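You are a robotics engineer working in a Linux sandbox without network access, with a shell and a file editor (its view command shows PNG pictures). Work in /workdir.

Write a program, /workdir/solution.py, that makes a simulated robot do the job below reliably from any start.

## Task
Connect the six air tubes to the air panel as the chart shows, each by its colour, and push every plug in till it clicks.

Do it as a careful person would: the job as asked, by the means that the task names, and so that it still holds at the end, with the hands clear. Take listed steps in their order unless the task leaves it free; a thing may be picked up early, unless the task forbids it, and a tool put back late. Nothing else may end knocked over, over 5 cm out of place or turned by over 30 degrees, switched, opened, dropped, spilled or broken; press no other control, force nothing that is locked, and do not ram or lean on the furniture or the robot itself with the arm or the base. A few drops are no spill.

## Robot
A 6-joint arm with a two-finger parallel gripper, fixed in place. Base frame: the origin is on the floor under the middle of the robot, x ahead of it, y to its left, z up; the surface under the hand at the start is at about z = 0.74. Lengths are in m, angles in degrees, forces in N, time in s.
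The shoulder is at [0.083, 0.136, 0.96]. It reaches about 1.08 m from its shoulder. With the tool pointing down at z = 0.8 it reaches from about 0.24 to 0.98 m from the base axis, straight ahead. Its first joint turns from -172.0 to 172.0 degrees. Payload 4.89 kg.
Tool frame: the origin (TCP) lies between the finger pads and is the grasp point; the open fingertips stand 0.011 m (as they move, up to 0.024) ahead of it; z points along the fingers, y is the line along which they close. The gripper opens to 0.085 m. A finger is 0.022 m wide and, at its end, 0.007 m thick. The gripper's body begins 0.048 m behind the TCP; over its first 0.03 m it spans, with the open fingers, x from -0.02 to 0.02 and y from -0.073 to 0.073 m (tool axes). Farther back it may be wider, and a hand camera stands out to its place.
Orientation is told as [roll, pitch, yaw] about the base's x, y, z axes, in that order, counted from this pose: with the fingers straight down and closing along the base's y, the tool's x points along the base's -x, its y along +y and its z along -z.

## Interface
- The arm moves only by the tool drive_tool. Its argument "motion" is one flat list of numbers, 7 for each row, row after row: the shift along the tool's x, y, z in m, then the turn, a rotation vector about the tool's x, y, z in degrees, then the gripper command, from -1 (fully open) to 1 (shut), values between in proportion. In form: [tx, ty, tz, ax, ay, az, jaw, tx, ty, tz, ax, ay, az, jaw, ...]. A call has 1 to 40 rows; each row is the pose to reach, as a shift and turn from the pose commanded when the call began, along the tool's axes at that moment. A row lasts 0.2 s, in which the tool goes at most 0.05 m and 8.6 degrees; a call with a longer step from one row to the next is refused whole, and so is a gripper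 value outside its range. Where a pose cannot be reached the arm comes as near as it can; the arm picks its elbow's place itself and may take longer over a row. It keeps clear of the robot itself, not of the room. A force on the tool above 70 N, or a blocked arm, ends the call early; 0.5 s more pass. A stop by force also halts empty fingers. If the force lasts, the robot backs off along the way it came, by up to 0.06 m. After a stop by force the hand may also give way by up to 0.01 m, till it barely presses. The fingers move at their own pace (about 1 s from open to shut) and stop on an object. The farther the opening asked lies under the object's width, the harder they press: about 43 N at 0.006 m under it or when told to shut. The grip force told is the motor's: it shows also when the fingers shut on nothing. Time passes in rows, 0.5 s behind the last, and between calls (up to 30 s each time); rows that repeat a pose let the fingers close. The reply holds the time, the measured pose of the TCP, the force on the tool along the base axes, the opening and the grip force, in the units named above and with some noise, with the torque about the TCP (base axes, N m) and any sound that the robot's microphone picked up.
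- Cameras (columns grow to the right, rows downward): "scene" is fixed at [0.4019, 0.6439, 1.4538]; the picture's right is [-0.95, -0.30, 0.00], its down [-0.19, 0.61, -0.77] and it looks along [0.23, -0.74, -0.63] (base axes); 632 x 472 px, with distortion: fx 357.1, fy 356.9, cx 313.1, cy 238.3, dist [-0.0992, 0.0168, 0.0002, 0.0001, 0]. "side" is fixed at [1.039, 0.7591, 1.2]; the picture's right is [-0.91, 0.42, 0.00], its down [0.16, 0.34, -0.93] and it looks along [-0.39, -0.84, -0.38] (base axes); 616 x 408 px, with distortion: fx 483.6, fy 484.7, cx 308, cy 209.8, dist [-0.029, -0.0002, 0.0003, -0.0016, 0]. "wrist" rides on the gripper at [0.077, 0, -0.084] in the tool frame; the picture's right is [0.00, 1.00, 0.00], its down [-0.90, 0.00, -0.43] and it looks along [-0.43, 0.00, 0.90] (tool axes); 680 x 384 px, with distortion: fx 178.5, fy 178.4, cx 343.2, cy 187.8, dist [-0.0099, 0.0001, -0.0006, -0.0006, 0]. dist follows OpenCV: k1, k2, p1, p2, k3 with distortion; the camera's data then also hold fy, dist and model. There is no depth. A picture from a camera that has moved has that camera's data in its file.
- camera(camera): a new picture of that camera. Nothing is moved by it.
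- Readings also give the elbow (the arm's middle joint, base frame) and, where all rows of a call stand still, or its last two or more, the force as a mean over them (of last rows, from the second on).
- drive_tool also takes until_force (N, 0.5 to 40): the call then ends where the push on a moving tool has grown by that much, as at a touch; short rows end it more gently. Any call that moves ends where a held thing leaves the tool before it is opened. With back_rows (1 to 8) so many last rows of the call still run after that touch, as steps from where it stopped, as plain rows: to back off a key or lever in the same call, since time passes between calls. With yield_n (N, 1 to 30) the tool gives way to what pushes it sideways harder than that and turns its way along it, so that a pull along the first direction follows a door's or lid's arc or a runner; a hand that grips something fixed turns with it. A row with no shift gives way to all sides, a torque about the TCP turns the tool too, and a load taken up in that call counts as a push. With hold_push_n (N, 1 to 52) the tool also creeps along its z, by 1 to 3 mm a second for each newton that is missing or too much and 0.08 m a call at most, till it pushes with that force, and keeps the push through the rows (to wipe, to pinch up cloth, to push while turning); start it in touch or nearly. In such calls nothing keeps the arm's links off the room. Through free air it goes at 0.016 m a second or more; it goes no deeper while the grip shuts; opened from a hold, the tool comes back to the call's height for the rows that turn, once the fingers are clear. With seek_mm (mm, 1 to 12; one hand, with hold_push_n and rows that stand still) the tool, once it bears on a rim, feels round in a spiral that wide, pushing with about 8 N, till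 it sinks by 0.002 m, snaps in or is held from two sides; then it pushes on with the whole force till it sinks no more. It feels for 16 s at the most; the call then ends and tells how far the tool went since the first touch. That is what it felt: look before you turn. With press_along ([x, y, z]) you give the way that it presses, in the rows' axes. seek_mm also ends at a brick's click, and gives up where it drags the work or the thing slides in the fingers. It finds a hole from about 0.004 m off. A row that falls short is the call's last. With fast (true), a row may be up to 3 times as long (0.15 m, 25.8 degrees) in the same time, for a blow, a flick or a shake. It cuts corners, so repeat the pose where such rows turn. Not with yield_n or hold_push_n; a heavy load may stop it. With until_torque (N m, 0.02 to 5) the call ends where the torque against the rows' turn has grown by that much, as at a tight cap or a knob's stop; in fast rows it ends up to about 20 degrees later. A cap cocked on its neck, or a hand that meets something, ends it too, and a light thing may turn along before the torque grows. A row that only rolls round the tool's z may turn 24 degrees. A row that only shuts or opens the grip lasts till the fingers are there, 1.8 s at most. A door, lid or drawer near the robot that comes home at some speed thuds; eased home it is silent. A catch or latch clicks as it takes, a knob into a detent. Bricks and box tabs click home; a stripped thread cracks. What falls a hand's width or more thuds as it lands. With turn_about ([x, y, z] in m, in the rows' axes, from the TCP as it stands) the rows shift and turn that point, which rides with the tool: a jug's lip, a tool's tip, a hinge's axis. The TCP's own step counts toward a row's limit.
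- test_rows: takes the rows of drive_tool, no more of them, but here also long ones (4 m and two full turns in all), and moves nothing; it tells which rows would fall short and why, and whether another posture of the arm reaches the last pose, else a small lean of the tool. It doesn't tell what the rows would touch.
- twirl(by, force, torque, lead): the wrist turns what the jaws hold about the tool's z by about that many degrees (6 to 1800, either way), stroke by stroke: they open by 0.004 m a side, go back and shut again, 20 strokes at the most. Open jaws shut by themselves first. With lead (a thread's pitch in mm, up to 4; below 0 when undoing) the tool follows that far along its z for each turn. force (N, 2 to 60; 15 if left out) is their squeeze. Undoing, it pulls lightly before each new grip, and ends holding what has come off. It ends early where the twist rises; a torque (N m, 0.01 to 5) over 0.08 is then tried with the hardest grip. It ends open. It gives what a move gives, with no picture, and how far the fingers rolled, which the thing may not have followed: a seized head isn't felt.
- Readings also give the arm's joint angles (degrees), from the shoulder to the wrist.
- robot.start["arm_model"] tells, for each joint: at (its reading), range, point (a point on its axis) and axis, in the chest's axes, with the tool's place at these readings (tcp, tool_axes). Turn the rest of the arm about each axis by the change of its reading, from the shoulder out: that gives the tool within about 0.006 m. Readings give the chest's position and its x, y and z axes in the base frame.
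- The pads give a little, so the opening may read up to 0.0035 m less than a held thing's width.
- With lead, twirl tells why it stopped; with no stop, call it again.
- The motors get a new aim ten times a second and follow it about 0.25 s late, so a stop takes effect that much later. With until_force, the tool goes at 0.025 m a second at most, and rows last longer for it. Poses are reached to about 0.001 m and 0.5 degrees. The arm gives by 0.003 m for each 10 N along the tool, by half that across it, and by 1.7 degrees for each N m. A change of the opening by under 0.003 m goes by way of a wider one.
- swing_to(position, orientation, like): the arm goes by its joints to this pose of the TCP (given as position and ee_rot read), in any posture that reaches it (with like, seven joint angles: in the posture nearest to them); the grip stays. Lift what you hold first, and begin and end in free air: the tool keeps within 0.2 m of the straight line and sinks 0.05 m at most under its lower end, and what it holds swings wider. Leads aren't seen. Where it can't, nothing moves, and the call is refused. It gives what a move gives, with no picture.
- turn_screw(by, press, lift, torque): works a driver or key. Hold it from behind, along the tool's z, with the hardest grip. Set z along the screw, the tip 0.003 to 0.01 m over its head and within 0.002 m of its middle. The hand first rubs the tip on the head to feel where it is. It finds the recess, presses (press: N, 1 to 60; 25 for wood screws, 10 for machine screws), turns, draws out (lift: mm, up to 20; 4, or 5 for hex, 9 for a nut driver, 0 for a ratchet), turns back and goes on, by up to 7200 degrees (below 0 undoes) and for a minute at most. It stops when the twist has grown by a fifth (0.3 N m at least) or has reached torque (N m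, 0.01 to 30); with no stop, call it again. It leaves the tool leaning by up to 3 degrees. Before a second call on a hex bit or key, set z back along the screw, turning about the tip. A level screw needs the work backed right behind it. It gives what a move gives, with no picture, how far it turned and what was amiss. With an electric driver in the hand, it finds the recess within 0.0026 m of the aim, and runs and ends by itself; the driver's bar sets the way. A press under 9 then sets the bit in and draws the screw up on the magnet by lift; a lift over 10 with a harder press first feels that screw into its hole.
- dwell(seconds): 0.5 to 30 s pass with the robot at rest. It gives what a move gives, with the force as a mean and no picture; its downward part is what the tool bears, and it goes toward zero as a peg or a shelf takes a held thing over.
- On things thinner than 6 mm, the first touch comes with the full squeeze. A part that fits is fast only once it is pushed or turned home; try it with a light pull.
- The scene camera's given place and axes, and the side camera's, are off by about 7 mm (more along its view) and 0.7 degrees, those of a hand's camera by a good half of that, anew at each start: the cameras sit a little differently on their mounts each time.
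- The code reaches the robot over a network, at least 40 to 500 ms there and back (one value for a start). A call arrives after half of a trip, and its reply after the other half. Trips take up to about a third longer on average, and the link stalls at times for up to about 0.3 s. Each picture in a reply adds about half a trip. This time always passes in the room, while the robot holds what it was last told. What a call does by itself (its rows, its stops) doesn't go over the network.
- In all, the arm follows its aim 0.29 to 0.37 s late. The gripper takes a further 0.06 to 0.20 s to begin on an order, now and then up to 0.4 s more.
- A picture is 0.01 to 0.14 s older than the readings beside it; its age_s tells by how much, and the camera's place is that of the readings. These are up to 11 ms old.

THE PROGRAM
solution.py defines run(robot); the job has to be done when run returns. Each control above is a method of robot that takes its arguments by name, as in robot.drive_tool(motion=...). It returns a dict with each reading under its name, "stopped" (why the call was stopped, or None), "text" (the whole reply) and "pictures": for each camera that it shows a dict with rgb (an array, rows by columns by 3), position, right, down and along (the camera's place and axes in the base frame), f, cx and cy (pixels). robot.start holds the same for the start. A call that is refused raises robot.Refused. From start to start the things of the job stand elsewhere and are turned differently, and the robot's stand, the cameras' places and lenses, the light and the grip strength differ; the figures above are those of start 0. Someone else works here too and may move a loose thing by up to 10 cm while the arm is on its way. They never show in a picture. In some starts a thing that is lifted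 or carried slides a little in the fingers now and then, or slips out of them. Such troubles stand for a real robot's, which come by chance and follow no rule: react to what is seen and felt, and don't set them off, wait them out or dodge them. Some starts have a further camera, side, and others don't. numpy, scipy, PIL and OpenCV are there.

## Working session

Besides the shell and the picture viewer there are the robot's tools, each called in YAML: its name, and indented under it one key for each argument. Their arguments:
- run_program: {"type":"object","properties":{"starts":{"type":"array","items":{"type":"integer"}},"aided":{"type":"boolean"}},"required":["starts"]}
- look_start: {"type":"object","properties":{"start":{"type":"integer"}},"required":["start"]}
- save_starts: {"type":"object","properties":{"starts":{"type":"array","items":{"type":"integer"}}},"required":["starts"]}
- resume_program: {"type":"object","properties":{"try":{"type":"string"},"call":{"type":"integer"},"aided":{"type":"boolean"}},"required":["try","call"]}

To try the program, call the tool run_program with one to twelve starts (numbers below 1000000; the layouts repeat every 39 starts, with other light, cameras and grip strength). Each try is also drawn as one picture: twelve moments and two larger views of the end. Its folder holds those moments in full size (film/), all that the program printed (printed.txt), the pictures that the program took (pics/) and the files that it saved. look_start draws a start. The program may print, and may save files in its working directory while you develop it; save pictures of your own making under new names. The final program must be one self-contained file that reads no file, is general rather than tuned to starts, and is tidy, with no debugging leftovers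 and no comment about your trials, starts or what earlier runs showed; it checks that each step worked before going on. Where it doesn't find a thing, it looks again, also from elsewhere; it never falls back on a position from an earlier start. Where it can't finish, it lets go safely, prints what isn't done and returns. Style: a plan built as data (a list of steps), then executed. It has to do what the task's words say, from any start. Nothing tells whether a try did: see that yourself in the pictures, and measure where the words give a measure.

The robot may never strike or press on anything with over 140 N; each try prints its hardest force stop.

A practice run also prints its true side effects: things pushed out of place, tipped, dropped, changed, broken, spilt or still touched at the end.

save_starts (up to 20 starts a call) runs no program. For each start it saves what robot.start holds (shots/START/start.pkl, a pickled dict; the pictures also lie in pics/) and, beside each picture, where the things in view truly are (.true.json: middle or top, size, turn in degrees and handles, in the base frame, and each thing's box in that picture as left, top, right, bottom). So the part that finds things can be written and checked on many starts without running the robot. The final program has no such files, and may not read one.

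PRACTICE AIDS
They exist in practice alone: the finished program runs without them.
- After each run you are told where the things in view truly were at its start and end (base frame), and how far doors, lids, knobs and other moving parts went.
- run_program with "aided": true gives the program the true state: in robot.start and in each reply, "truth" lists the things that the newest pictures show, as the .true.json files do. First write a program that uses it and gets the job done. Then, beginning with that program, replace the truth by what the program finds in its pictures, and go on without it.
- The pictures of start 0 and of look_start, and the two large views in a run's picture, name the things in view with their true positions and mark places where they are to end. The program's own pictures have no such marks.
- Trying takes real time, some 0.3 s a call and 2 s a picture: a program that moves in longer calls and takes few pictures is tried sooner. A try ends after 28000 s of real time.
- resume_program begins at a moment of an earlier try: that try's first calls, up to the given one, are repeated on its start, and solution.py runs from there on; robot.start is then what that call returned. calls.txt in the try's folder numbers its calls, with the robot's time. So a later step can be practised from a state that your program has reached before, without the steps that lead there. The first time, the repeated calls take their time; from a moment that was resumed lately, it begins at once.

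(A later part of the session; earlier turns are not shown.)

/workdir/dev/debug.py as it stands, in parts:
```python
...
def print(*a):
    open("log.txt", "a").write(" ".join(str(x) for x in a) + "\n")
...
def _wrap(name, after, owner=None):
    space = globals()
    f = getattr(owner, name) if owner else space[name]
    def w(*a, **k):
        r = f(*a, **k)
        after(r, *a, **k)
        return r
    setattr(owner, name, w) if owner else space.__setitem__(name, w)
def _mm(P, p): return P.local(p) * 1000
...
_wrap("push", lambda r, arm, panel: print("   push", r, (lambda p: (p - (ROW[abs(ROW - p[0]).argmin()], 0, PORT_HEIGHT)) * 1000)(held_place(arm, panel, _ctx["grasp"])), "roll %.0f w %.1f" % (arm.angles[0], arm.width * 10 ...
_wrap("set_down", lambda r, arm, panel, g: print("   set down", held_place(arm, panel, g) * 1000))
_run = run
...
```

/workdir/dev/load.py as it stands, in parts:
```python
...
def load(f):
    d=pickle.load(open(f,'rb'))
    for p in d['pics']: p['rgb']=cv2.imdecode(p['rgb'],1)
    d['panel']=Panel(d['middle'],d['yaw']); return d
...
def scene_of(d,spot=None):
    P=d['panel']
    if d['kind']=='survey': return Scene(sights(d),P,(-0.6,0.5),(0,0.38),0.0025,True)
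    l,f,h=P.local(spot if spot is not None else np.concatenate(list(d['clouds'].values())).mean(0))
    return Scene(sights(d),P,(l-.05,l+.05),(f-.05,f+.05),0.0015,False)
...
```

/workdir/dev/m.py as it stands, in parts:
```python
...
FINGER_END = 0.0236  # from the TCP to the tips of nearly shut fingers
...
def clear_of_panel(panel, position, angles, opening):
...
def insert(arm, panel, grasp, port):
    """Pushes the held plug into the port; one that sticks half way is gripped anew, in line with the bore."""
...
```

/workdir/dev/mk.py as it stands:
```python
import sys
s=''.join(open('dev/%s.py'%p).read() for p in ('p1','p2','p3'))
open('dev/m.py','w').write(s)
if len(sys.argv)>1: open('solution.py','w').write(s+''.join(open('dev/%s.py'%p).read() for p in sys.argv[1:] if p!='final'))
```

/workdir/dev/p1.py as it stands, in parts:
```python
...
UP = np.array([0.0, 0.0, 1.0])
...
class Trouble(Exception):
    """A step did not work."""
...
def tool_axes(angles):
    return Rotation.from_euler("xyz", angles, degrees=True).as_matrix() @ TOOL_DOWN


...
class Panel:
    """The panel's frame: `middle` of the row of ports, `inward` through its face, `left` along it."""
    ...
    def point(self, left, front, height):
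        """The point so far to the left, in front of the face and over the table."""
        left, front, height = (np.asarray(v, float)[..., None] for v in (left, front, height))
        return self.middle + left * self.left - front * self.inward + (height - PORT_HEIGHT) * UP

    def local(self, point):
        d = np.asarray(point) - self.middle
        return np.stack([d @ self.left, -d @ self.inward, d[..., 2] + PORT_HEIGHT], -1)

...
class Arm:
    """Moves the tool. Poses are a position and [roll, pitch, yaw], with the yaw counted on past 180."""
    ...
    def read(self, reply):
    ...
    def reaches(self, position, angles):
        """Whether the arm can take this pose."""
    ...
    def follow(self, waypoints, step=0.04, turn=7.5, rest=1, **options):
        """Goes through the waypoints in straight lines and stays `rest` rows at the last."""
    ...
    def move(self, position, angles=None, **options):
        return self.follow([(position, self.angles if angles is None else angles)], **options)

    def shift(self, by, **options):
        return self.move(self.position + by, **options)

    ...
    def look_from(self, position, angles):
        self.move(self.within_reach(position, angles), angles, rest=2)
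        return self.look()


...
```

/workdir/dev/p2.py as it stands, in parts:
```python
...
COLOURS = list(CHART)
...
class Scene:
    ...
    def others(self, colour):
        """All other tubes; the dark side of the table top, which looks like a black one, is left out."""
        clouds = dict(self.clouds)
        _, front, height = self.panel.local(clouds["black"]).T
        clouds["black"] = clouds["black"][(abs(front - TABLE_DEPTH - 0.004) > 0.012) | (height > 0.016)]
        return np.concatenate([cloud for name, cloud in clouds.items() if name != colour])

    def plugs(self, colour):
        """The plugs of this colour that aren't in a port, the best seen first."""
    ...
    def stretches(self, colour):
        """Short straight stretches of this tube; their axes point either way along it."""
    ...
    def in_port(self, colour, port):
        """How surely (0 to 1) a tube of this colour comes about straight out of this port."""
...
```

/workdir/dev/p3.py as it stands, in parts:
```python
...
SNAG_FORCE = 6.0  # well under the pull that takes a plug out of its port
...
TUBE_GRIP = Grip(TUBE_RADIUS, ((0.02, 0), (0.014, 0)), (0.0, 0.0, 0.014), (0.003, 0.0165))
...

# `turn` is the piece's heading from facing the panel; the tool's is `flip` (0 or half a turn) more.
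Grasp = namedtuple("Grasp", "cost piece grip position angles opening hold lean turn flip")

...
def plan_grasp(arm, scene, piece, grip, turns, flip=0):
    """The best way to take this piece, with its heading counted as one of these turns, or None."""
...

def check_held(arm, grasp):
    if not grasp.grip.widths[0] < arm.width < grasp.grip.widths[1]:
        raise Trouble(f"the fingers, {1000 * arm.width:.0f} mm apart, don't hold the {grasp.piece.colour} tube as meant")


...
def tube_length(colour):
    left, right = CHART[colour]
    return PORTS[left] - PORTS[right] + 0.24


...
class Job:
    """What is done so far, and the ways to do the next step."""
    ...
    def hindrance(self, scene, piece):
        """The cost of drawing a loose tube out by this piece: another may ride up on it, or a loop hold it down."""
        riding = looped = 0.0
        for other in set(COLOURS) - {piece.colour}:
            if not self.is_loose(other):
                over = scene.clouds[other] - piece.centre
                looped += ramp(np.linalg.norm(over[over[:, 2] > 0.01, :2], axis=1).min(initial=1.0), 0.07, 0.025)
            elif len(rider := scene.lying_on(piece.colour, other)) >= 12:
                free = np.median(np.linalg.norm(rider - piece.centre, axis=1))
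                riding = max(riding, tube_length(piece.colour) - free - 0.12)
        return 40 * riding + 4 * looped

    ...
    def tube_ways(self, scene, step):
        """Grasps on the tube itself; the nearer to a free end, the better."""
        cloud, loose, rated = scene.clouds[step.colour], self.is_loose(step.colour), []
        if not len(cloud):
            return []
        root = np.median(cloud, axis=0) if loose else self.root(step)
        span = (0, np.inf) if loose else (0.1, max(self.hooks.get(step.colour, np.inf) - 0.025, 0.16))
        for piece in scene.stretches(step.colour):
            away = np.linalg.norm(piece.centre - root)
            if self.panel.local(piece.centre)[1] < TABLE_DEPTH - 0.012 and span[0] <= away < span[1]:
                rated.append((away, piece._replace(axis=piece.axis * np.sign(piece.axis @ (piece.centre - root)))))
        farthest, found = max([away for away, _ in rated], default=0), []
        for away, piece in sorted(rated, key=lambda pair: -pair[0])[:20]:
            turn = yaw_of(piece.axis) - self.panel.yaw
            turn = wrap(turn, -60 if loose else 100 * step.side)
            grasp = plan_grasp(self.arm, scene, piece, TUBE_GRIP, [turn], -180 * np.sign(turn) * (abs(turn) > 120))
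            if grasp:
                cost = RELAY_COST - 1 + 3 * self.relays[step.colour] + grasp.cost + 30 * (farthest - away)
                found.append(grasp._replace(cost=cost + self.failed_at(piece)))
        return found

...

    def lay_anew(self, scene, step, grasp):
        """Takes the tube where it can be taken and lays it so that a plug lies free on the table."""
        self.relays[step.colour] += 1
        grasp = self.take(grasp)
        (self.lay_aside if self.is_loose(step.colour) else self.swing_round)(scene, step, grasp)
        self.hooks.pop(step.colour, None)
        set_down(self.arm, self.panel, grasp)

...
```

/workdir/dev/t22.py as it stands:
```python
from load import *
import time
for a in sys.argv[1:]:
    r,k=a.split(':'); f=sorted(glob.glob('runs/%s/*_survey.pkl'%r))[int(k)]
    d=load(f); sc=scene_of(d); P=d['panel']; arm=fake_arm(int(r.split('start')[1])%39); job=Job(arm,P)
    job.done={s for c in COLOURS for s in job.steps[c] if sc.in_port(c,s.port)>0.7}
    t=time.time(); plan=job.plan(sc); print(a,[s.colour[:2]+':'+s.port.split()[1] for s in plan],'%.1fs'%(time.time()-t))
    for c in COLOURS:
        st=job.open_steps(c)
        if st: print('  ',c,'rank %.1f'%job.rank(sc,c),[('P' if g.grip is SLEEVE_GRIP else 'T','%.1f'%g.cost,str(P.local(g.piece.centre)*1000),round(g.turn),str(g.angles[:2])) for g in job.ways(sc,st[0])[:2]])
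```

```bash
cd /workdir && python3 - <<'E'
import sys; sys.path.insert(0,'dev')
from load import *
d=load('runs/023_start199/05_survey.pkl'); sc=scene_of(d); P=sc.panel
print([np.rint(P.local(p.centre)*1000).astype(int).tolist() for p in sc.stretches('white')])
print([(np.rint(P.local(p.centre)*1000).astype(int).tolist(),round(p.fit,2)) for p in sc.plugs('white')])
E
grep -n '^05\|^03' runs/023_start199/log.txt; python3 dev/near.py 023_start199:33:white
```

```text
[[-197, 18, 8], [-163, 16, 4], [-155, 16, 3], [-104, 15, 3], [-121, 15, 2], [-141, 16, 3], [107, 10, 4], [81, 12, 3], [31, 18, 3], [61, 14, 3], [44, 17, 3], [-179, 18, 7], [17, 18, 3], [95, 11, 3], [-180, 19, 9], [-48, 11, 4]]
[([-191, 18, 8], np.float64(0.78)), ([-160, 14, 8], np.float64(0.62))]
4:03 green FLAP BACK call 86 next ['black', 'blue', 'white', 'red', 'yellow'] 
7:05 black REGULATOR OUT call 126 next ['yellow', 'blue', 'red', 'white'] 
023_start199:33:white survey [-192.3   23.5    9.3] 15.2 0.63 near [-192.3   17.5   11.3] 22.9 0.64 start fit 0.44
```

View /workdir/view/a.png

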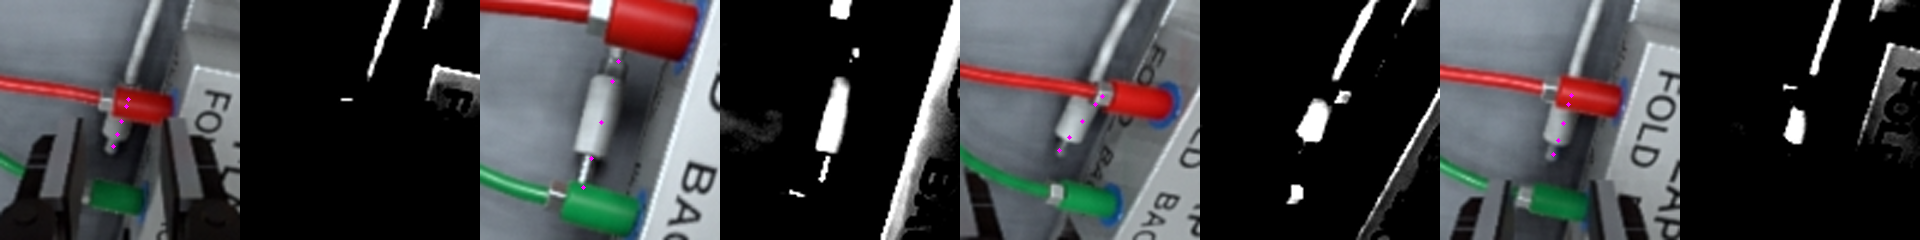

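```bash
cd /workdir && cat > dev/expD.py <<'E'


def run(robot):
    import pickle, sys
    sys.path.insert(0, "/workdir/dev"); import load
    d = load.load("/workdir/runs/023_start199/05_survey.pkl"); scene = load.scene_of(d)
    robot.start.setdefault("arm_model", pickle.load(open("/workdir/shots/4/start.pkl", "rb"))["arm_model"])
    panel, arm = Panel(d["middle"], d["yaw"]), Arm(robot)
    arm.mount = d["mount"]
    for k, (left, front) in enumerate([(0.107, 0.010), (-0.15, 0.016)]):
        angles = np.array([0, -12, panel.yaw])
        tip = lambda f, h: panel.point(left, f, h) - tool_axes(angles) @ (0, 0, FINGER_END)
        f = max(front, 0.017)
        print("clear", clear_of_panel(panel, tip(f, 0.004), angles, 0.004))
        arm.opening = 0.004
        arm.follow([(tip(0.06, 0.11), angles), (tip(f + 0.015, 0.08), angles), (tip(f + 0.002, 0.025), angles)], step=0.02, rest=2)
        arm.move(tip(f, 0.0), step=0.002, until_force=4)
        print(panel.local(arm.position + arm.axes @ (0, 0, FINGER_END)) * 1000, arm.force, arm.stopped[:40])
        arm.shift(-0.06 * panel.inward, step=0.005, hold_push_n=4)
        print(panel.local(arm.position + arm.axes @ (0, 0, FINGER_END)) * 1000, arm.force, arm.stopped[:40])
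        arm.shift(0.1 * UP)
        arm.opening = 0.05
        v = arm.look_from(panel.point(left, 0.04, 0.14), (0, 0, panel.yaw))
        cv2.imwrite("s%d.png" % k, v.rgb[..., ::-1])
E
python3 dev/mk.py expD
```

```text
(no output)
```

resume_program:
  try: "023_start199"
  call: 126

```text
start 199: the program ran to its end; ended at 295 s after 12 calls; force stops 0; side effects: none; picture: runs/024_start199/film.png
truly, at the start (base frame, m): black air tube middle [0.515, -0.143, 0.743]; black plug middle [0.669, 0.016, 0.747], turned -50.0 degrees; black plug middle [0.361, -0.302, 0.747], turned 137.0 degrees; blue air tube middle [0.562, -0.249, 0.743]; blue plug middle [0.716, -0.095, 0.747], turned -46.0 degrees; blue plug middle [0.409, -0.403, 0.747], turned -47.0 degrees; white air tube middle [0.629, -0.312, 0.751]; white plug middle [0.752, -0.191, 0.747], turned 128.0 degrees; white plug middle [0.506, -0.433, 0.747], turned -46.0 degrees; red air tube middle [0.687, -0.175, 0.744]; red plug middle [0.789, -0.059, 0.747], turned 141.0 degrees; red plug middle [0.584, -0.292, 0.747], turned -43.0 degrees; green air tube middle [0.742, -0.19, 0.754]; green plug middle [0.877, -0.022, 0.747], turned 139.0 degrees; green plug middle [0.631, -0.366, 0.802], turned -18.0 degrees; yellow air tube middle [0.585, -0.128, 0.743]
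truly, at the end (base frame, m): black air tube middle [0.515, -0.143, 0.743]; black plug middle [0.669, 0.016, 0.747], turned -50.0 degrees; black plug middle [0.361, -0.302, 0.747], turned 137.0 degrees; blue air tube middle [0.56, -0.247, 0.744]; blue plug middle [0.716, -0.095, 0.747], turned -44.0 degrees; blue plug middle [0.402, -0.396, 0.747], turned -46.0 degrees; white air tube middle [0.657, -0.276, 0.744]; white plug middle [0.79, -0.166, 0.747], turned 131.0 degrees; white plug middle [0.52, -0.38, 0.747], turned -55.0 degrees; red air tube middle [0.686, -0.174, 0.744]; red plug middle [0.789, -0.058, 0.747], turned -43.0 degrees; red plug middle [0.584, -0.291, 0.747], turned -50.0 degrees; green air tube middle [0.536, -0.291, 0.769]; green plug middle [0.68, -0.295, 0.776], turned 45.0 degrees; green plug middle [0.535, -0.44, 0.776], turned 44.0 degrees; yellow air tube middle [0.585, -0.128, 0.743]
clear True
[106.4  15.9   4.3] [-0.5  0.2  2.3] stopped in row 14: the force on the tool
[106.4  73.3   3.4] [ 2.5 -1.8  7.7] 
clear True
[-150.3   17.1    5. ] [-0.1  0.6  1.5] stopped in row 13: the force on the tool
[-150.2   75.4    3.7] [1.8 0.4 7. ]
```

```bash
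cd /workdir && python3 - <<'E'
p=open('dev/p3.py').read()
def rep(a,b):
    global p
    assert p.count(a)==1,(p.count(a),a)
    p=p.replace(a,b)
rep('''def check_held(arm, grasp):''','''def plan_rake(arm, scene, piece):
    """A way to set the fingertips on a stretch that lies too near the panel to be gripped, or None."""
    panel = scene.panel
    left, front, height = panel.local(piece.centre)
    angles = np.array([0, -12, panel.yaw])
    position = panel.point(left, max(front, 0.016), 0.0) - FINGER_END * tool_axes(angles)[:, 2]
    if front > 0.024 or height > 0.012 or not arm.reaches(position, angles):
        return None
    aside, before, _ = panel.local(scene.others(piece.colour)).T
    cost = 3 + 0.1 * np.sum((abs(aside - left) < 0.026) & (before < 0.08)) + 1000 * max(0, 0.016 - front)
    return Grasp(cost, piece, None, position, angles, 0.004, None, 0, 0, 0)


def rake(arm, panel, grasp):
    """Presses the fingertips on the stretch and draws it away from the panel."""
    arm.opening = grasp.opening
    arm.move(grasp.position + 0.1 * UP - 0.03 * panel.inward, grasp.angles, step=0.03)
    arm.move(grasp.position + 0.02 * UP, grasp.angles, step=0.005, until_force=SNAG_FORCE, rest=2)
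    arm.move(grasp.position, grasp.angles, step=0.002, until_force=4)
    if arm.position[2] > grasp.position[2] + 0.018:
        raise Trouble(f"the way down to the {grasp.piece.colour} tube is barred")
    arm.shift(-0.001 * UP)
    arm.shift(-0.055 * panel.inward, step=0.005, until_force=10)
    arm.shift(0.02 * UP)


def check_held(arm, grasp):''')
rep('''# `turn` is the piece's heading from facing the panel; the tool's is `flip` (0 or half a turn) more.''',
'''# `turn` is the piece's heading from facing the panel; the tool's is `flip` (0 or half a turn) more.
# With no `grip`, the piece is only to be raked.''')
rep('''            grasp = plan_grasp(self.arm, scene, piece, TUBE_GRIP, [turn], -180 * np.sign(turn) * (abs(turn) > 120))
            if grasp:
''','''            flip = -180 * np.sign(turn) * (abs(turn) > 120)
            for grasp in filter(None, (plan_grasp(self.arm, scene, piece, TUBE_GRIP, [turn], flip),
                                       plan_rake(self.arm, scene, piece))):
''')
rep('''    def lay_anew(self, scene, step, grasp):
        """Takes the tube where it can be taken and lays it so that a plug lies free on the table."""
        self.relays[step.colour] += 1
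''','''    def lay_anew(self, scene, step, grasp):
        """Moves the tube, by a stretch that the fingers get at, so that a plug lies free on the table."""
        self.relays[step.colour] += 1
        if grasp.grip is None:
            rake(self.arm, self.panel, grasp)
            return
''')
rep("return 40 * riding + 4 * looped","return 40 * riding + 4 * looped")
rep("riding = max(riding, tube_length(piece.colour) - free - 0.12)","riding = max(riding, 0.12 + max(0, tube_length(piece.colour) - free - 0.12))")
open('dev/p3.py','w').write(p)
p=open('dev/debug.py').read()
p=p.replace('_wrap("set_down"','_wrap("rake", lambda r, arm, panel, g: print("   RAKE", _mm(panel, g.piece.centre), "cost %.1f" % g.cost))\n_wrap("note_hook", lambda r, job, *a: print("   hooks", job.hooks), Job)\n_wrap("set_down"')
open('dev/debug.py','w').write(p)
E
cat > dev/expR.py <<'E'

_RUN, _START, MOST_TRIES = open("/workdir/dev/resume.txt").read().split()[:3]
MOST_TRIES = int(MOST_TRIES)
def find_panel(arm, views):
    d = pickle.load(open("/workdir/runs/%s_start%s/01_survey.pkl" % (_RUN, _START), "rb"))
    arm.mount = d["mount"]
    return Panel(d["middle"], d["yaw"])
_review = Job.review
def _first_review(job, scene):
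    if not hasattr(job, "begun"):
        job.begun = True
        job.done = {s for c in COLOURS for s in job.steps[c] if scene.in_port(c, s.port) > 0.7}
        if "doubt" in open("/workdir/dev/resume.txt").read():
            job.arm.sounds.append("pop")
    _review(job, scene)
Job.review = _first_review
_run2 = run
def run(robot):
    robot.start.setdefault("arm_model", pickle.load(open("/workdir/shots/%d/start.pkl" % (int(_START) % 39), "rb"))["arm_model"])
    robot.start.setdefault("pictures", {})
    _run2(robot)
E
echo "023 199 3" > dev/resume.txt; python3 dev/mk.py debug expR; python3 dev/t22.py 023_start199:0 023_start199:2 | cut -c1-200 | grep -v 'blue\|yellow\|red'
```

```text
023_start199:0 ['gr:C', 'gr:BACK', 'wh:A', 'wh:UP', 'bl:OUT', 'bl:P', 'bl:DOWN', 'bl:B', 're:FOLD', 're:E', 'ye:D', 'ye:AIR'] 2.0s
   black rank -4.5 [('P', '6.2', '[-245.5  231.3    5.7]', -89, '[0. 0.]'), ('P', '31.4', '[191.5 238.5   6. ]', 92, '[-14.   0.]')]
   white rank -13.0 [('P', '8.1', '[-236.5   37.5    8.5]', -91, '[10.  0.]'), ('P', '16.8', '[105.4  35.    8.8]', 93, '[-18.    1.3]')]
   green rank -14.7 [('P', '8.6', '[312.6  67.5   9.3]', 86, '[0.  6.2]'), ('P', '40.6', '[66.5 38.   7.9]', -77, '[14.  -7.5]')]
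023_start199:2 ['wh:A', 'wh:UP', 'bl:OUT', 'bl:P', 'ye:D', 'ye:AIR', 'bl:DOWN', 'bl:B', 're:FOLD', 're:E'] 1.9s
   black rank -5.4 [('P', '4.8', '[-245.5  231.5    5.6]', -88, '[0. 0.]'), ('P', '28.8', '[191.7 238.4   6.3]', 91, '[-14.   -3.6]')]
   white rank -7.9 [('T', '17.2', '[61.  14.2  2.6]', 0, '[  0. -12.]'), ('T', '17.3', '[44.1 16.6  2.5]', 0, '[  0. -12.]')]
```

resume_program:
  try: "023_start199"
  call: 126

```text
start 199: the program ran to its end; ended at 519 s after 116 calls; force stops 0; side effects: none; picture: runs/025_start199/film.png
truly, at the start (base frame, m): black air tube middle [0.515, -0.143, 0.743]; black plug middle [0.669, 0.016, 0.747], turned -50.0 degrees; black plug middle [0.361, -0.302, 0.747], turned 137.0 degrees; blue air tube middle [0.562, -0.249, 0.743]; blue plug middle [0.716, -0.095, 0.747], turned -46.0 degrees; blue plug middle [0.409, -0.403, 0.747], turned -47.0 degrees; white air tube middle [0.629, -0.312, 0.751]; white plug middle [0.752, -0.191, 0.747], turned 128.0 degrees; white plug middle [0.506, -0.433, 0.747], turned -46.0 degrees; red air tube middle [0.687, -0.175, 0.744]; red plug middle [0.789, -0.059, 0.747], turned 141.0 degrees; red plug middle [0.584, -0.292, 0.747], turned -43.0 degrees; green air tube middle [0.742, -0.19, 0.754]; green plug middle [0.877, -0.022, 0.747], turned 139.0 degrees; green plug middle [0.631, -0.366, 0.802], turned -18.0 degrees; yellow air tube middle [0.585, -0.128, 0.743]
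truly, at the end (base frame, m): black air tube middle [0.515, -0.143, 0.743]; black plug middle [0.669, 0.016, 0.747], turned -50.0 degrees; black plug middle [0.361, -0.302, 0.747], turned 137.0 degrees; blue air tube middle [0.56, -0.247, 0.744]; blue plug middle [0.716, -0.095, 0.747], turned -44.0 degrees; blue plug middle [0.402, -0.396, 0.747], turned -46.0 degrees; white air tube middle [0.71, -0.138, 0.772]; white plug middle [0.73, -0.246, 0.776], turned 90.0 degrees; white plug middle [0.811, -0.164, 0.777], turned -88.0 degrees; red air tube middle [0.687, -0.175, 0.744]; red plug middle [0.789, -0.059, 0.747], turned 139.0 degrees; red plug middle [0.584, -0.291, 0.747], turned -42.0 degrees; green air tube middle [0.536, -0.291, 0.769]; green plug middle [0.68, -0.295, 0.776], turned 45.0 degrees; green plug middle [0.535, -0.44, 0.776], turned 44.0 degrees; yellow air tube middle [0.585, -0.128, 0.743]
Not done: black to REGULATOR OUT, black to VALVE P, blue to PRESS DOWN, blue to VALVE B, red to FLAP FOLD, red to VALVE E, yellow to VALVE D, yellow to EJECTOR AIR. rounds 3 219 s
```

```bash
cd /workdir && ls && wc -l dev/p1.py dev/p2.py dev/p3.py dev/mk.py
```

```text
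__pycache__
dev
last.sh
mont.py
pics
runs
shots
solution.py
start0
view
  426 dev/p1.py
  303 dev/p2.py
  615 dev/p3.py
    4 dev/mk.py
 1348 total
```

```bash
cd /workdir && cat dev/p1.py
```

```text
"""Connects the six air tubes to the air panel as its chart shows."""
from collections import namedtuple
from contextlib import suppress
from functools import cached_property
from itertools import product

import cv2
import numpy as np
from scipy.optimize import least_squares
from scipy.sparse.csgraph import connected_components
from scipy.spatial import cKDTree
from scipy.spatial.transform import Rotation

# The panel: each port's place along the row, to the left of its middle as one faces it (m).
PORTS = {
    "REGULATOR OUT": 0.3, "PRESS DOWN": 0.2225, "PRESS UP": 0.1675,
    "VALVE P": 0.0875, "VALVE A": 0.0525, "VALVE B": 0.0175,
    "VALVE C": -0.0175, "VALVE D": -0.0525, "VALVE E": -0.0875,
    "FLAP FOLD": -0.1675, "FLAP BACK": -0.2225, "EJECTOR AIR": -0.3,
}
# The chart: each tube's left and right port.
CHART = {
    "black": ("REGULATOR OUT", "VALVE P"),
    "blue": ("PRESS DOWN", "VALVE B"),
    "white": ("PRESS UP", "VALVE A"),
    "red": ("VALVE E", "FLAP FOLD"),
    "green": ("VALVE C", "FLAP BACK"),
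    "yellow": ("VALVE D", "EJECTOR AIR"),
}
ROW = np.array(list(PORTS.values()))
TABLE_Z = 0.74
TABLE_DEPTH = 0.273  # from the panel's face to the table's edge
PORT_HEIGHT = 0.035
RING_RADII = (0.005, 0.010)

UP = np.array([0.0, 0.0, 1.0])
TOOL_DOWN = np.diag([-1.0, 1.0, -1.0])
FULL_OPENING = 0.085
BODY_X = 0.28  # with the tool less far ahead than this, the arm may meet the robot's body


class Trouble(Exception):
    """A step did not work."""


class Caught(Trouble):
    """The carried tube doesn't come along."""


# ---------------------------------------------------------------- geometry

def unit(v):
    return v / np.linalg.norm(v, axis=-1, keepdims=True)


def heading(yaw):
    return np.array([np.cos(np.radians(yaw)), np.sin(np.radians(yaw)), 0.0])


def yaw_of(v):
    return np.degrees(np.arctan2(v[1], v[0]))


def wrap(angle, about=0.0):
    return (angle - about + 180.0) % 360.0 - 180.0 + about


def tool_axes(angles):
    return Rotation.from_euler("xyz", angles, degrees=True).as_matrix() @ TOOL_DOWN


def handier(point):
    """The point shifted a little, on its level, towards where the arm moves most freely."""
    hub = 0.55 * heading(np.clip(yaw_of(point), -55, 55)) + point[2] * UP
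    return point + 0.02 * (hub - point) / max(np.linalg.norm(hub - point), 0.02)


class Panel:
    """The panel's frame: `middle` of the row of ports, `inward` through its face, `left` along it."""

    def __init__(self, middle, yaw):
        self.middle, self.yaw = np.array(middle, float), yaw
        self.inward, self.left = heading(yaw), heading(yaw + 90)
        self.table_z = self.middle[2] - PORT_HEIGHT

    def point(self, left, front, height):
        """The point so far to the left, in front of the face and over the table."""
        left, front, height = (np.asarray(v, float)[..., None] for v in (left, front, height))
        return self.middle + left * self.left - front * self.inward + (height - PORT_HEIGHT) * UP

    def local(self, point):
        d = np.asarray(point) - self.middle
        return np.stack([d @ self.left, -d @ self.inward, d[..., 2] + PORT_HEIGHT], -1)

    def port(self, name):
        return self.point(PORTS[name], 0.0, PORT_HEIGHT)


class View:
    """A picture and its camera; `mount` corrects the camera's given place and axes."""

    def __init__(self, picture, mount=np.zeros(6)):
        self.picture, self.rgb = picture, picture["rgb"]
        a, _, b = np.linalg.svd(np.array([picture[k] for k in ("right", "down", "along")], float).T)
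        self.origin = np.array(picture["position"], float) + a @ b @ mount[:3]
        self.axes = a @ b @ Rotation.from_rotvec(mount[3:]).as_matrix()
        self.focal = np.array([picture["f"], picture.get("fy", picture["f"])])
        self.centre = np.array([picture["cx"], picture["cy"]])
        self.dist = np.array(picture.get("dist", np.zeros(5)), float)

    def project(self, points):
        """Pixels of points; those behind or far beside the camera land outside the picture."""
        kind = np.asarray(points).dtype
        q = (points - self.origin.astype(kind)) @ self.axes.astype(kind)
        depth = np.maximum(q[..., 2], 1e-3)
        x, y = q[..., 0] / depth, q[..., 1] / depth
        k1, k2, p1, p2, k3 = self.dist.astype(kind)
        r = np.minimum(x * x + y * y, 5.5)
        gain = 1 + r * (k1 + r * (k2 + r * k3))
        u = x * gain + 2 * p1 * x * y + p2 * r + 2 * p2 * np.minimum(x * x, r)
        v = y * gain + 2 * p2 * x * y + p1 * r + 2 * p1 * np.minimum(y * y, r)
        return np.stack([u, v], -1) * self.focal.astype(kind) + self.centre.astype(kind)

    def rays(self, pixels):
        flat = (np.reshape(pixels, (-1, 1, 2)).astype(float) - self.centre) / self.focal
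        flat = cv2.undistortPoints(flat, np.eye(3), self.dist).reshape(-1, 2)
        return unit(np.c_[flat, np.ones(len(flat))] @ self.axes.T)

    def sample(self, image, points, outside=0.0):
        """The image's values where a 2-D array of points is seen."""
        pixels = np.clip(self.project(points), -99, 9999).astype(np.float32)
        return cv2.remap(image, pixels[..., 0], pixels[..., 1], cv2.INTER_LINEAR,
                         borderMode=cv2.BORDER_CONSTANT, borderValue=(outside,) * 4)

    def pick(self, image, points):
        """The image's pixels in which a list of points is seen; 0 outside the picture."""
        column, row = np.rint(np.clip(self.project(points), -1, 9999)).astype(np.int32).T
        inside = (column >= 0) & (column < image.shape[1]) & (row >= 0) & (row < image.shape[0])
        values = np.zeros((len(points),) + image.shape[2:], image.dtype)
        values[inside] = image[row[inside], column[inside]]
        return values


# ---------------------------------------------------------------- the arm

class Arm:
    """Moves the tool. Poses are a position and [roll, pitch, yaw], with the yaw counted on past 180."""

    def __init__(self, robot):
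        self.robot, self.model = robot, robot.start["arm_model"]
        self.opening = FULL_OPENING
        self.mount = np.zeros(6)
        self.angles = np.zeros(3)
        self.sounds, self.tested = [], {}
        self.read(robot.start)
        self.chest = np.array(robot.start["chest position"])
        self.chest_axes = np.array(robot.start["chest axes"]).T

    def read(self, reply):
        self.stopped = reply.get("stopped") or "out of reach" * ("out of reach" in reply["text"])
        self.sounds.append(str(reply.get("heard") or ""))
        self.position = np.array(reply["position"], float)
        self.angles = wrap(np.array(reply["ee_rot"], float), self.angles)
        self.axes = tool_axes(self.angles)
        self.force = np.array(reply.get("mean force", reply["force"]), float)
        self.width = reply["grip_width"]

    def heard(self, sound, since=0):
        """How many calls since that mark (a length of `sounds`) brought this sound."""
        return sum(sound in text for text in self.sounds[since:])

    def rows(self, poses, origin, axes):
        """The poses as rows of a call that begins with the tool at `origin`, with these axes."""
        jaw, rows = np.clip(1 - 2 * self.opening / FULL_OPENING, -1, 1), []
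        for position, angles in poses:
            turn = Rotation.from_matrix(axes.T @ tool_axes(angles)).as_rotvec(degrees=True)
            rows += [*(position - origin) @ axes, *turn, jaw]
        return [float(v) for v in rows]

    def reaches(self, position, angles):
        """Whether the arm can take this pose."""
        if not self.joints_allow(position, angles):
            return False
        if position[0] > BODY_X:
            return True
        key = (*np.rint(position / 0.008), *np.rint(np.divide(angles, 5)))
        if key not in self.tested:
            way = [(self.position + share * (position - self.position), self.angles + share * (angles - self.angles))
                   for share in (0.25, 0.5, 0.75, 1)]
            reply = self.robot.test_rows(motion=self.rows(way, self.position, self.axes))
            self.tested[key] = "fall short" not in reply["text"]
        return self.tested[key]

    def joints_allow(self, position, angles):
        """Whether the joints take this pose with room to spare (inverse kinematics on the arm's model)."""
        model = self.model
        target = (position - self.chest) @ self.chest_axes
        goal = self.chest_axes.T @ tool_axes(angles)
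        axes, points, rest = (np.array(model[k], float) for k in ("axis", "point", "at"))
        low, high = np.array(model["range"], float).T
        spare = np.where(high > low, 4.0, 0.0)
        spare[3] = 16.0
        joints = np.array([yaw_of(target) - 12, 35.0, 0.0, 80.0, 115.0, 90.0, 0.0])
        joints[6] = joints[0] - angles[2]
        for _ in range(25):
            turn, shift, lines = np.eye(3), np.zeros(3), []
            steps = Rotation.from_rotvec(axes * np.radians(joints - rest)[:, None]).as_matrix()
            for axis, point, step in zip(axes, points, steps):
                lines.append((turn @ axis, turn @ point + shift))
                turn, shift = turn @ step, shift + turn @ (point - step @ point)
            tcp = turn @ model["tcp"] + shift
            twist = Rotation.from_matrix(goal @ (turn @ np.transpose(model["tool_axes"])).T).as_rotvec()
            error = np.r_[target - tcp, 0.3 * twist]
            if np.linalg.norm(error) < 5e-4:
                return True
            spin, through = np.array(lines).transpose(1, 0, 2)
            jacobian = np.c_[np.cross(spin, tcp - through), 0.3 * spin].T
            change = np.linalg.solve(jacobian.T @ jacobian + 1e-4 * np.eye(7), jacobian.T @ error)
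            joints = np.clip(joints + np.clip(np.degrees(change), -20, 20), low + spare, high - spare)
        return False

    def drive(self, poses, **options):
        """Runs one row for each pose, in as many calls as that takes; False if it was stopped."""
        origin, axes = self.position, self.axes
        for first in range(0, len(poses), 40):
            part = poses[first:first + 40]
            try:
                reply = self.robot.drive_tool(motion=self.rows(part, origin, axes), **options)
            except self.robot.Refused as refusal:
                raise Trouble(f"a move was refused: {refusal}") from refusal
            origin, self.angles = part[-1][0], np.array(part[-1][1], float)
            axes = tool_axes(self.angles)
            self.read(reply)
            if self.stopped:
                return False
        return True

    def follow(self, waypoints, step=0.04, turn=7.5, rest=1, **options):
        """Goes through the waypoints in straight lines and stays `rest` rows at the last."""
        poses = [(self.position, self.angles)]
        for position, angles in waypoints:
            start, begin = poses[-1]
            swing = np.asarray(angles) - begin
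            degrees = np.hypot(swing[1], abs(swing[0]) + abs(swing[2]))
            count = max(1, int(np.ceil(max(np.linalg.norm(position - start) / step, degrees / turn))))
            poses += [(start + (position - start) * k / count, begin + swing * k / count)
                      for k in range(1, count + 1)]
        return self.drive(poses[1:] + poses[-1:] * rest, **options)

    def move(self, position, angles=None, **options):
        return self.follow([(position, self.angles if angles is None else angles)], **options)

    def shift(self, by, **options):
        return self.move(self.position + by, **options)

    def grip(self, opening):
        self.opening = opening
        self.drive([(self.position, self.angles)])

    def look(self):
        reply = self.robot.camera(camera="wrist")
        self.sounds.append(str(reply.get("heard") or ""))
        return View(reply["pictures"]["wrist"], self.mount)

    def within_reach(self, position, angles):
        """This place, or the nearest on its level at which the arm can hold the tool at these angles."""
        place = position
        for _ in range(20):
            if self.reaches(place, angles):
                return place
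            place = handier(place)
        return position

    def look_from(self, position, angles):
        self.move(self.within_reach(position, angles), angles, rest=2)
        return self.look()


# ---------------------------------------------------------------- finding the panel

def balanced(rgb):
    """The picture without its colour cast; most of the room is grey."""
    image = rgb.astype(np.float32)
    pixels = image[::4, ::4].reshape(-1, 3)
    grey = np.median(pixels[(pixels.min(1) > 40) & (pixels.max(1) < 250)], axis=0)
    return image * (grey.mean() / grey).astype(np.float32)


def blueness(rgb):
    image = balanced(rgb)
    return np.clip(image[..., 2] - image[..., 0], 0, None)


def floor_plan(middle, half, cell, z):
    """A square of points at height z."""
    y, x = np.meshgrid(*[np.arange(-half, half, cell)] * 2, indexing="ij")
    return np.stack([middle[0] + x, middle[1] + y, np.full_like(x, z)], -1)


def guess_panel(views):
    """A rough panel from where the pictures agree on the red, green and yellow tubes before it."""
    grid = floor_plan((0.3, 0.0), 1.0, 0.004, TABLE_Z + 0.005)
    votes = np.zeros(grid.shape[:2] + (3,))
    for view in views:
        r, g, b = np.moveaxis(balanced(view.rgb), -1, 0)
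        tints = np.stack([r - np.maximum(g, b), g - np.maximum(r, b), np.minimum(r, g) - b], -1)
        strong = (tints > np.array([0.4, 0.2, 0.3]) * (np.maximum(r, g) + 25)[..., None]).astype(np.float32)
        votes += cv2.dilate(view.sample(strong, grid), np.ones((7, 7))) > 0.3
    votes[np.hypot(grid[..., 0], grid[..., 1]) > 1.15] = 0
    weight = (votes >= max(1, min(2, votes.max()))).sum(-1).astype(np.float32)
    if weight.sum() < 50:
        return None
    crowd = cv2.GaussianBlur(weight, (0, 0), 25)
    peak = grid[np.unravel_index(crowd.argmax(), crowd.shape)]
    points = grid[(weight > 0) & (np.linalg.norm(grid - peak, axis=-1) < 0.35)]
    middle = points.mean(0)
    across = np.r_[np.linalg.eigh(np.cov(points[:, :2].T))[1][:, 0], 0.0]
    across *= np.sign(across @ middle)
    return Panel(np.r_[middle[:2], TABLE_Z + PORT_HEIGHT] + 0.11 * across, yaw_of(across))


def match_panel(view, guess):
    """The panel whose row of blue rings fits the picture best, and how many rings are seen there."""
    cell, blue = 0.003, blueness(view.rgb)
    front, left = np.meshgrid(np.arange(-0.3, 0.3, cell), np.arange(-0.6, 0.6, cell), indexing="ij")
    best = (-1.0, None)
    for yaw in guess.yaw + np.arange(-60, 60.1, 1.0):
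        frame = Panel(guess.middle, yaw)
        plan = cv2.blur(view.sample(blue, frame.point(left, front, PORT_HEIGHT)), (3, 3))
        spots = np.clip((plan - np.maximum(np.roll(plan, 6, 1), np.roll(plan, -6, 1))) / 15, 0, 1)
        score = cv2.blur(sum(np.roll(spots, -round(u / cell), 1) for u in ROW), (2, 2), anchor=(0, 0))
        at = np.unravel_index(score.argmax(), score.shape)
        if score[at] > best[0]:
            best = (score[at], Panel(frame.point(left[at] + cell / 2, front[at] + cell / 2, PORT_HEIGHT), yaw))
    return best[1], best[0]


def find_rings(view, panel, reach):
    """(port number, pixel) of each whole ring that is seen within `reach` of where it should be."""
    cell, blue, found = 0.0005, blueness(view.rgb), []
    radius = cell * np.hypot(*np.mgrid[-27:28, -27:28])
    pattern = cv2.GaussianBlur(((radius > RING_RADII[0]) & (radius < RING_RADII[1])).astype(np.float32), (0, 0), 2)
    span = round(reach / cell)
    up, left = cell * np.mgrid[-27 - span:28 + span, -27 - span:28 + span]
    for number, u in enumerate(ROW):
        ray = panel.point(u, 0, PORT_HEIGHT) - view.origin
        if ray @ panel.inward < 0.33 * np.linalg.norm(ray):
            continue
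        patch = view.sample(blue, panel.point(u + left, 0, PORT_HEIGHT + up))
        match = cv2.matchTemplate(patch, pattern, cv2.TM_CCOEFF_NORMED)
        i, j = np.unravel_index(match.argmax(), match.shape)
        if match[i, j] < 0.72 or patch.max() < 15 or not (0 < i < 2 * span and 0 < j < 2 * span):
            continue
        di, dj = ((a - c) / (2 * (a - 2 * b + c)) for a, b, c in (match[i - 1:i + 2, j], match[i, j - 1:j + 2]))
        centre = panel.point(u + (j + dj - span) * cell, 0, PORT_HEIGHT + (i + di - span) * cell)
        found.append((number, view.project(centre)))
    return found


def fit_panel(pictures, panel, mount, reach):
    """Fits the panel and the hand camera's mount to the rings; also gives each ring's error in pixels."""
    rings = [find_rings(View(picture, mount), panel, reach) for picture in pictures]
    seen = [(picture, *map(np.array, zip(*found))) for picture, found in zip(pictures, rings) if found]
    if not seen:
        raise Trouble("no ports are seen")
    usual = np.r_[np.zeros(6), TABLE_Z + PORT_HEIGHT]
    spread = np.array([0.006, 0.006, 0.008, 0.01, 0.01, 0.01, 0.01])

    def errors(x):
        ports = Panel(x[6:9], x[9]).point(ROW, 0, PORT_HEIGHT)
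        pixels = [(View(picture, x[:6]).project(ports[numbers]) - at).ravel() for picture, numbers, at in seen]
        return np.concatenate(pixels + [0.2 * (np.r_[x[:6], x[8]] - usual) / spread])

    fit = least_squares(errors, np.r_[mount, panel.middle, panel.yaw], loss="soft_l1", f_scale=0.3,
                        x_scale=[1e-3] * 9 + [0.1])
    return Panel(fit.x[6:9], fit.x[9]), fit.x[:6], np.hypot(*fit.fun[:-7].reshape(-1, 2).T)


def sightings(arm, views):
    """Looks from one place after another and yields the panel, to a centimetre, whenever it is seen."""
    high = max(arm.position[2], TABLE_Z + 0.34)
    bearings = [0, -45, 45, -90, 90]
    places = [(0, 0.22, 0), (0.12, 0.25, -20), (-0.12, 0.25, 20), (0, 0.3, 45), (0, 0.3, -45)]
    while bearings and places:
        guess = guess_panel(views)
        if guess is None:
            bearing = bearings.pop(0)
            views.append(arm.look_from(0.5 * heading(bearing) + high * UP, (0, 0, bearing)))
            continue
        left, front, turn = places.pop(0)
        spot, angles = guess.point(left, front, 0.2), (0, -5, guess.yaw + turn)
        arm.move(np.r_[spot[:2], max(arm.position[2], spot[2])], angles, rest=0)
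        views.append(arm.look_from(spot, angles))
        panel, rings = match_panel(views[-1], guess)
        if rings >= 6.5:
            panel, rings = match_panel(arm.look_from(panel.point(0, 0.14, 0.14), (0, -30, panel.yaw)), panel)
            if rings >= 9.0:
                yield panel


def calibrate(arm, panel):
    """Measures the panel and the hand camera's mount together, from views at many angles."""
    # left, front, height, roll, pitch, turn
    stations = [(0.0, 0.13, 0.13, 0, -30, 0), (0.17, 0.1, 0.13, 15, -20, 35), (0.2, 0.09, 0.12, 0, 0, -30),
                (0.05, 0.15, 0.13, 0, 0, -80), (-0.2, 0.1, 0.13, -15, -20, -35), (-0.2, 0.09, 0.12, 0, 0, 30),
                (-0.05, 0.15, 0.13, 0, 0, 80)]
    pictures, mount = [], np.zeros(6)
    for extra in (0.0, 0.03, -0.03):
        for left, front, height, roll, pitch, turn in stations:
            view = arm.look_from(panel.point(left + extra, front, height), (roll, pitch, panel.yaw + turn))
            pictures.append(view.picture)
            panel, mount, errors = fit_panel(pictures, panel, mount, 0.016)
        for reach in (0.006, 0.003):
            panel, mount, errors = fit_panel(pictures, panel, mount, reach)
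        if (errors < 0.6).sum() >= 28 and np.median(errors) < 0.4:
            return panel, mount
    raise Trouble("the ports can't be measured")


def find_panel(arm, views):
    """The measured panel; the arm's camera is calibrated on the way."""
    for sighting in sightings(arm, views):
        with suppress(Trouble):
            panel, arm.mount = calibrate(arm, sighting)
            return panel
    raise Trouble("the panel's ports are not found")
```

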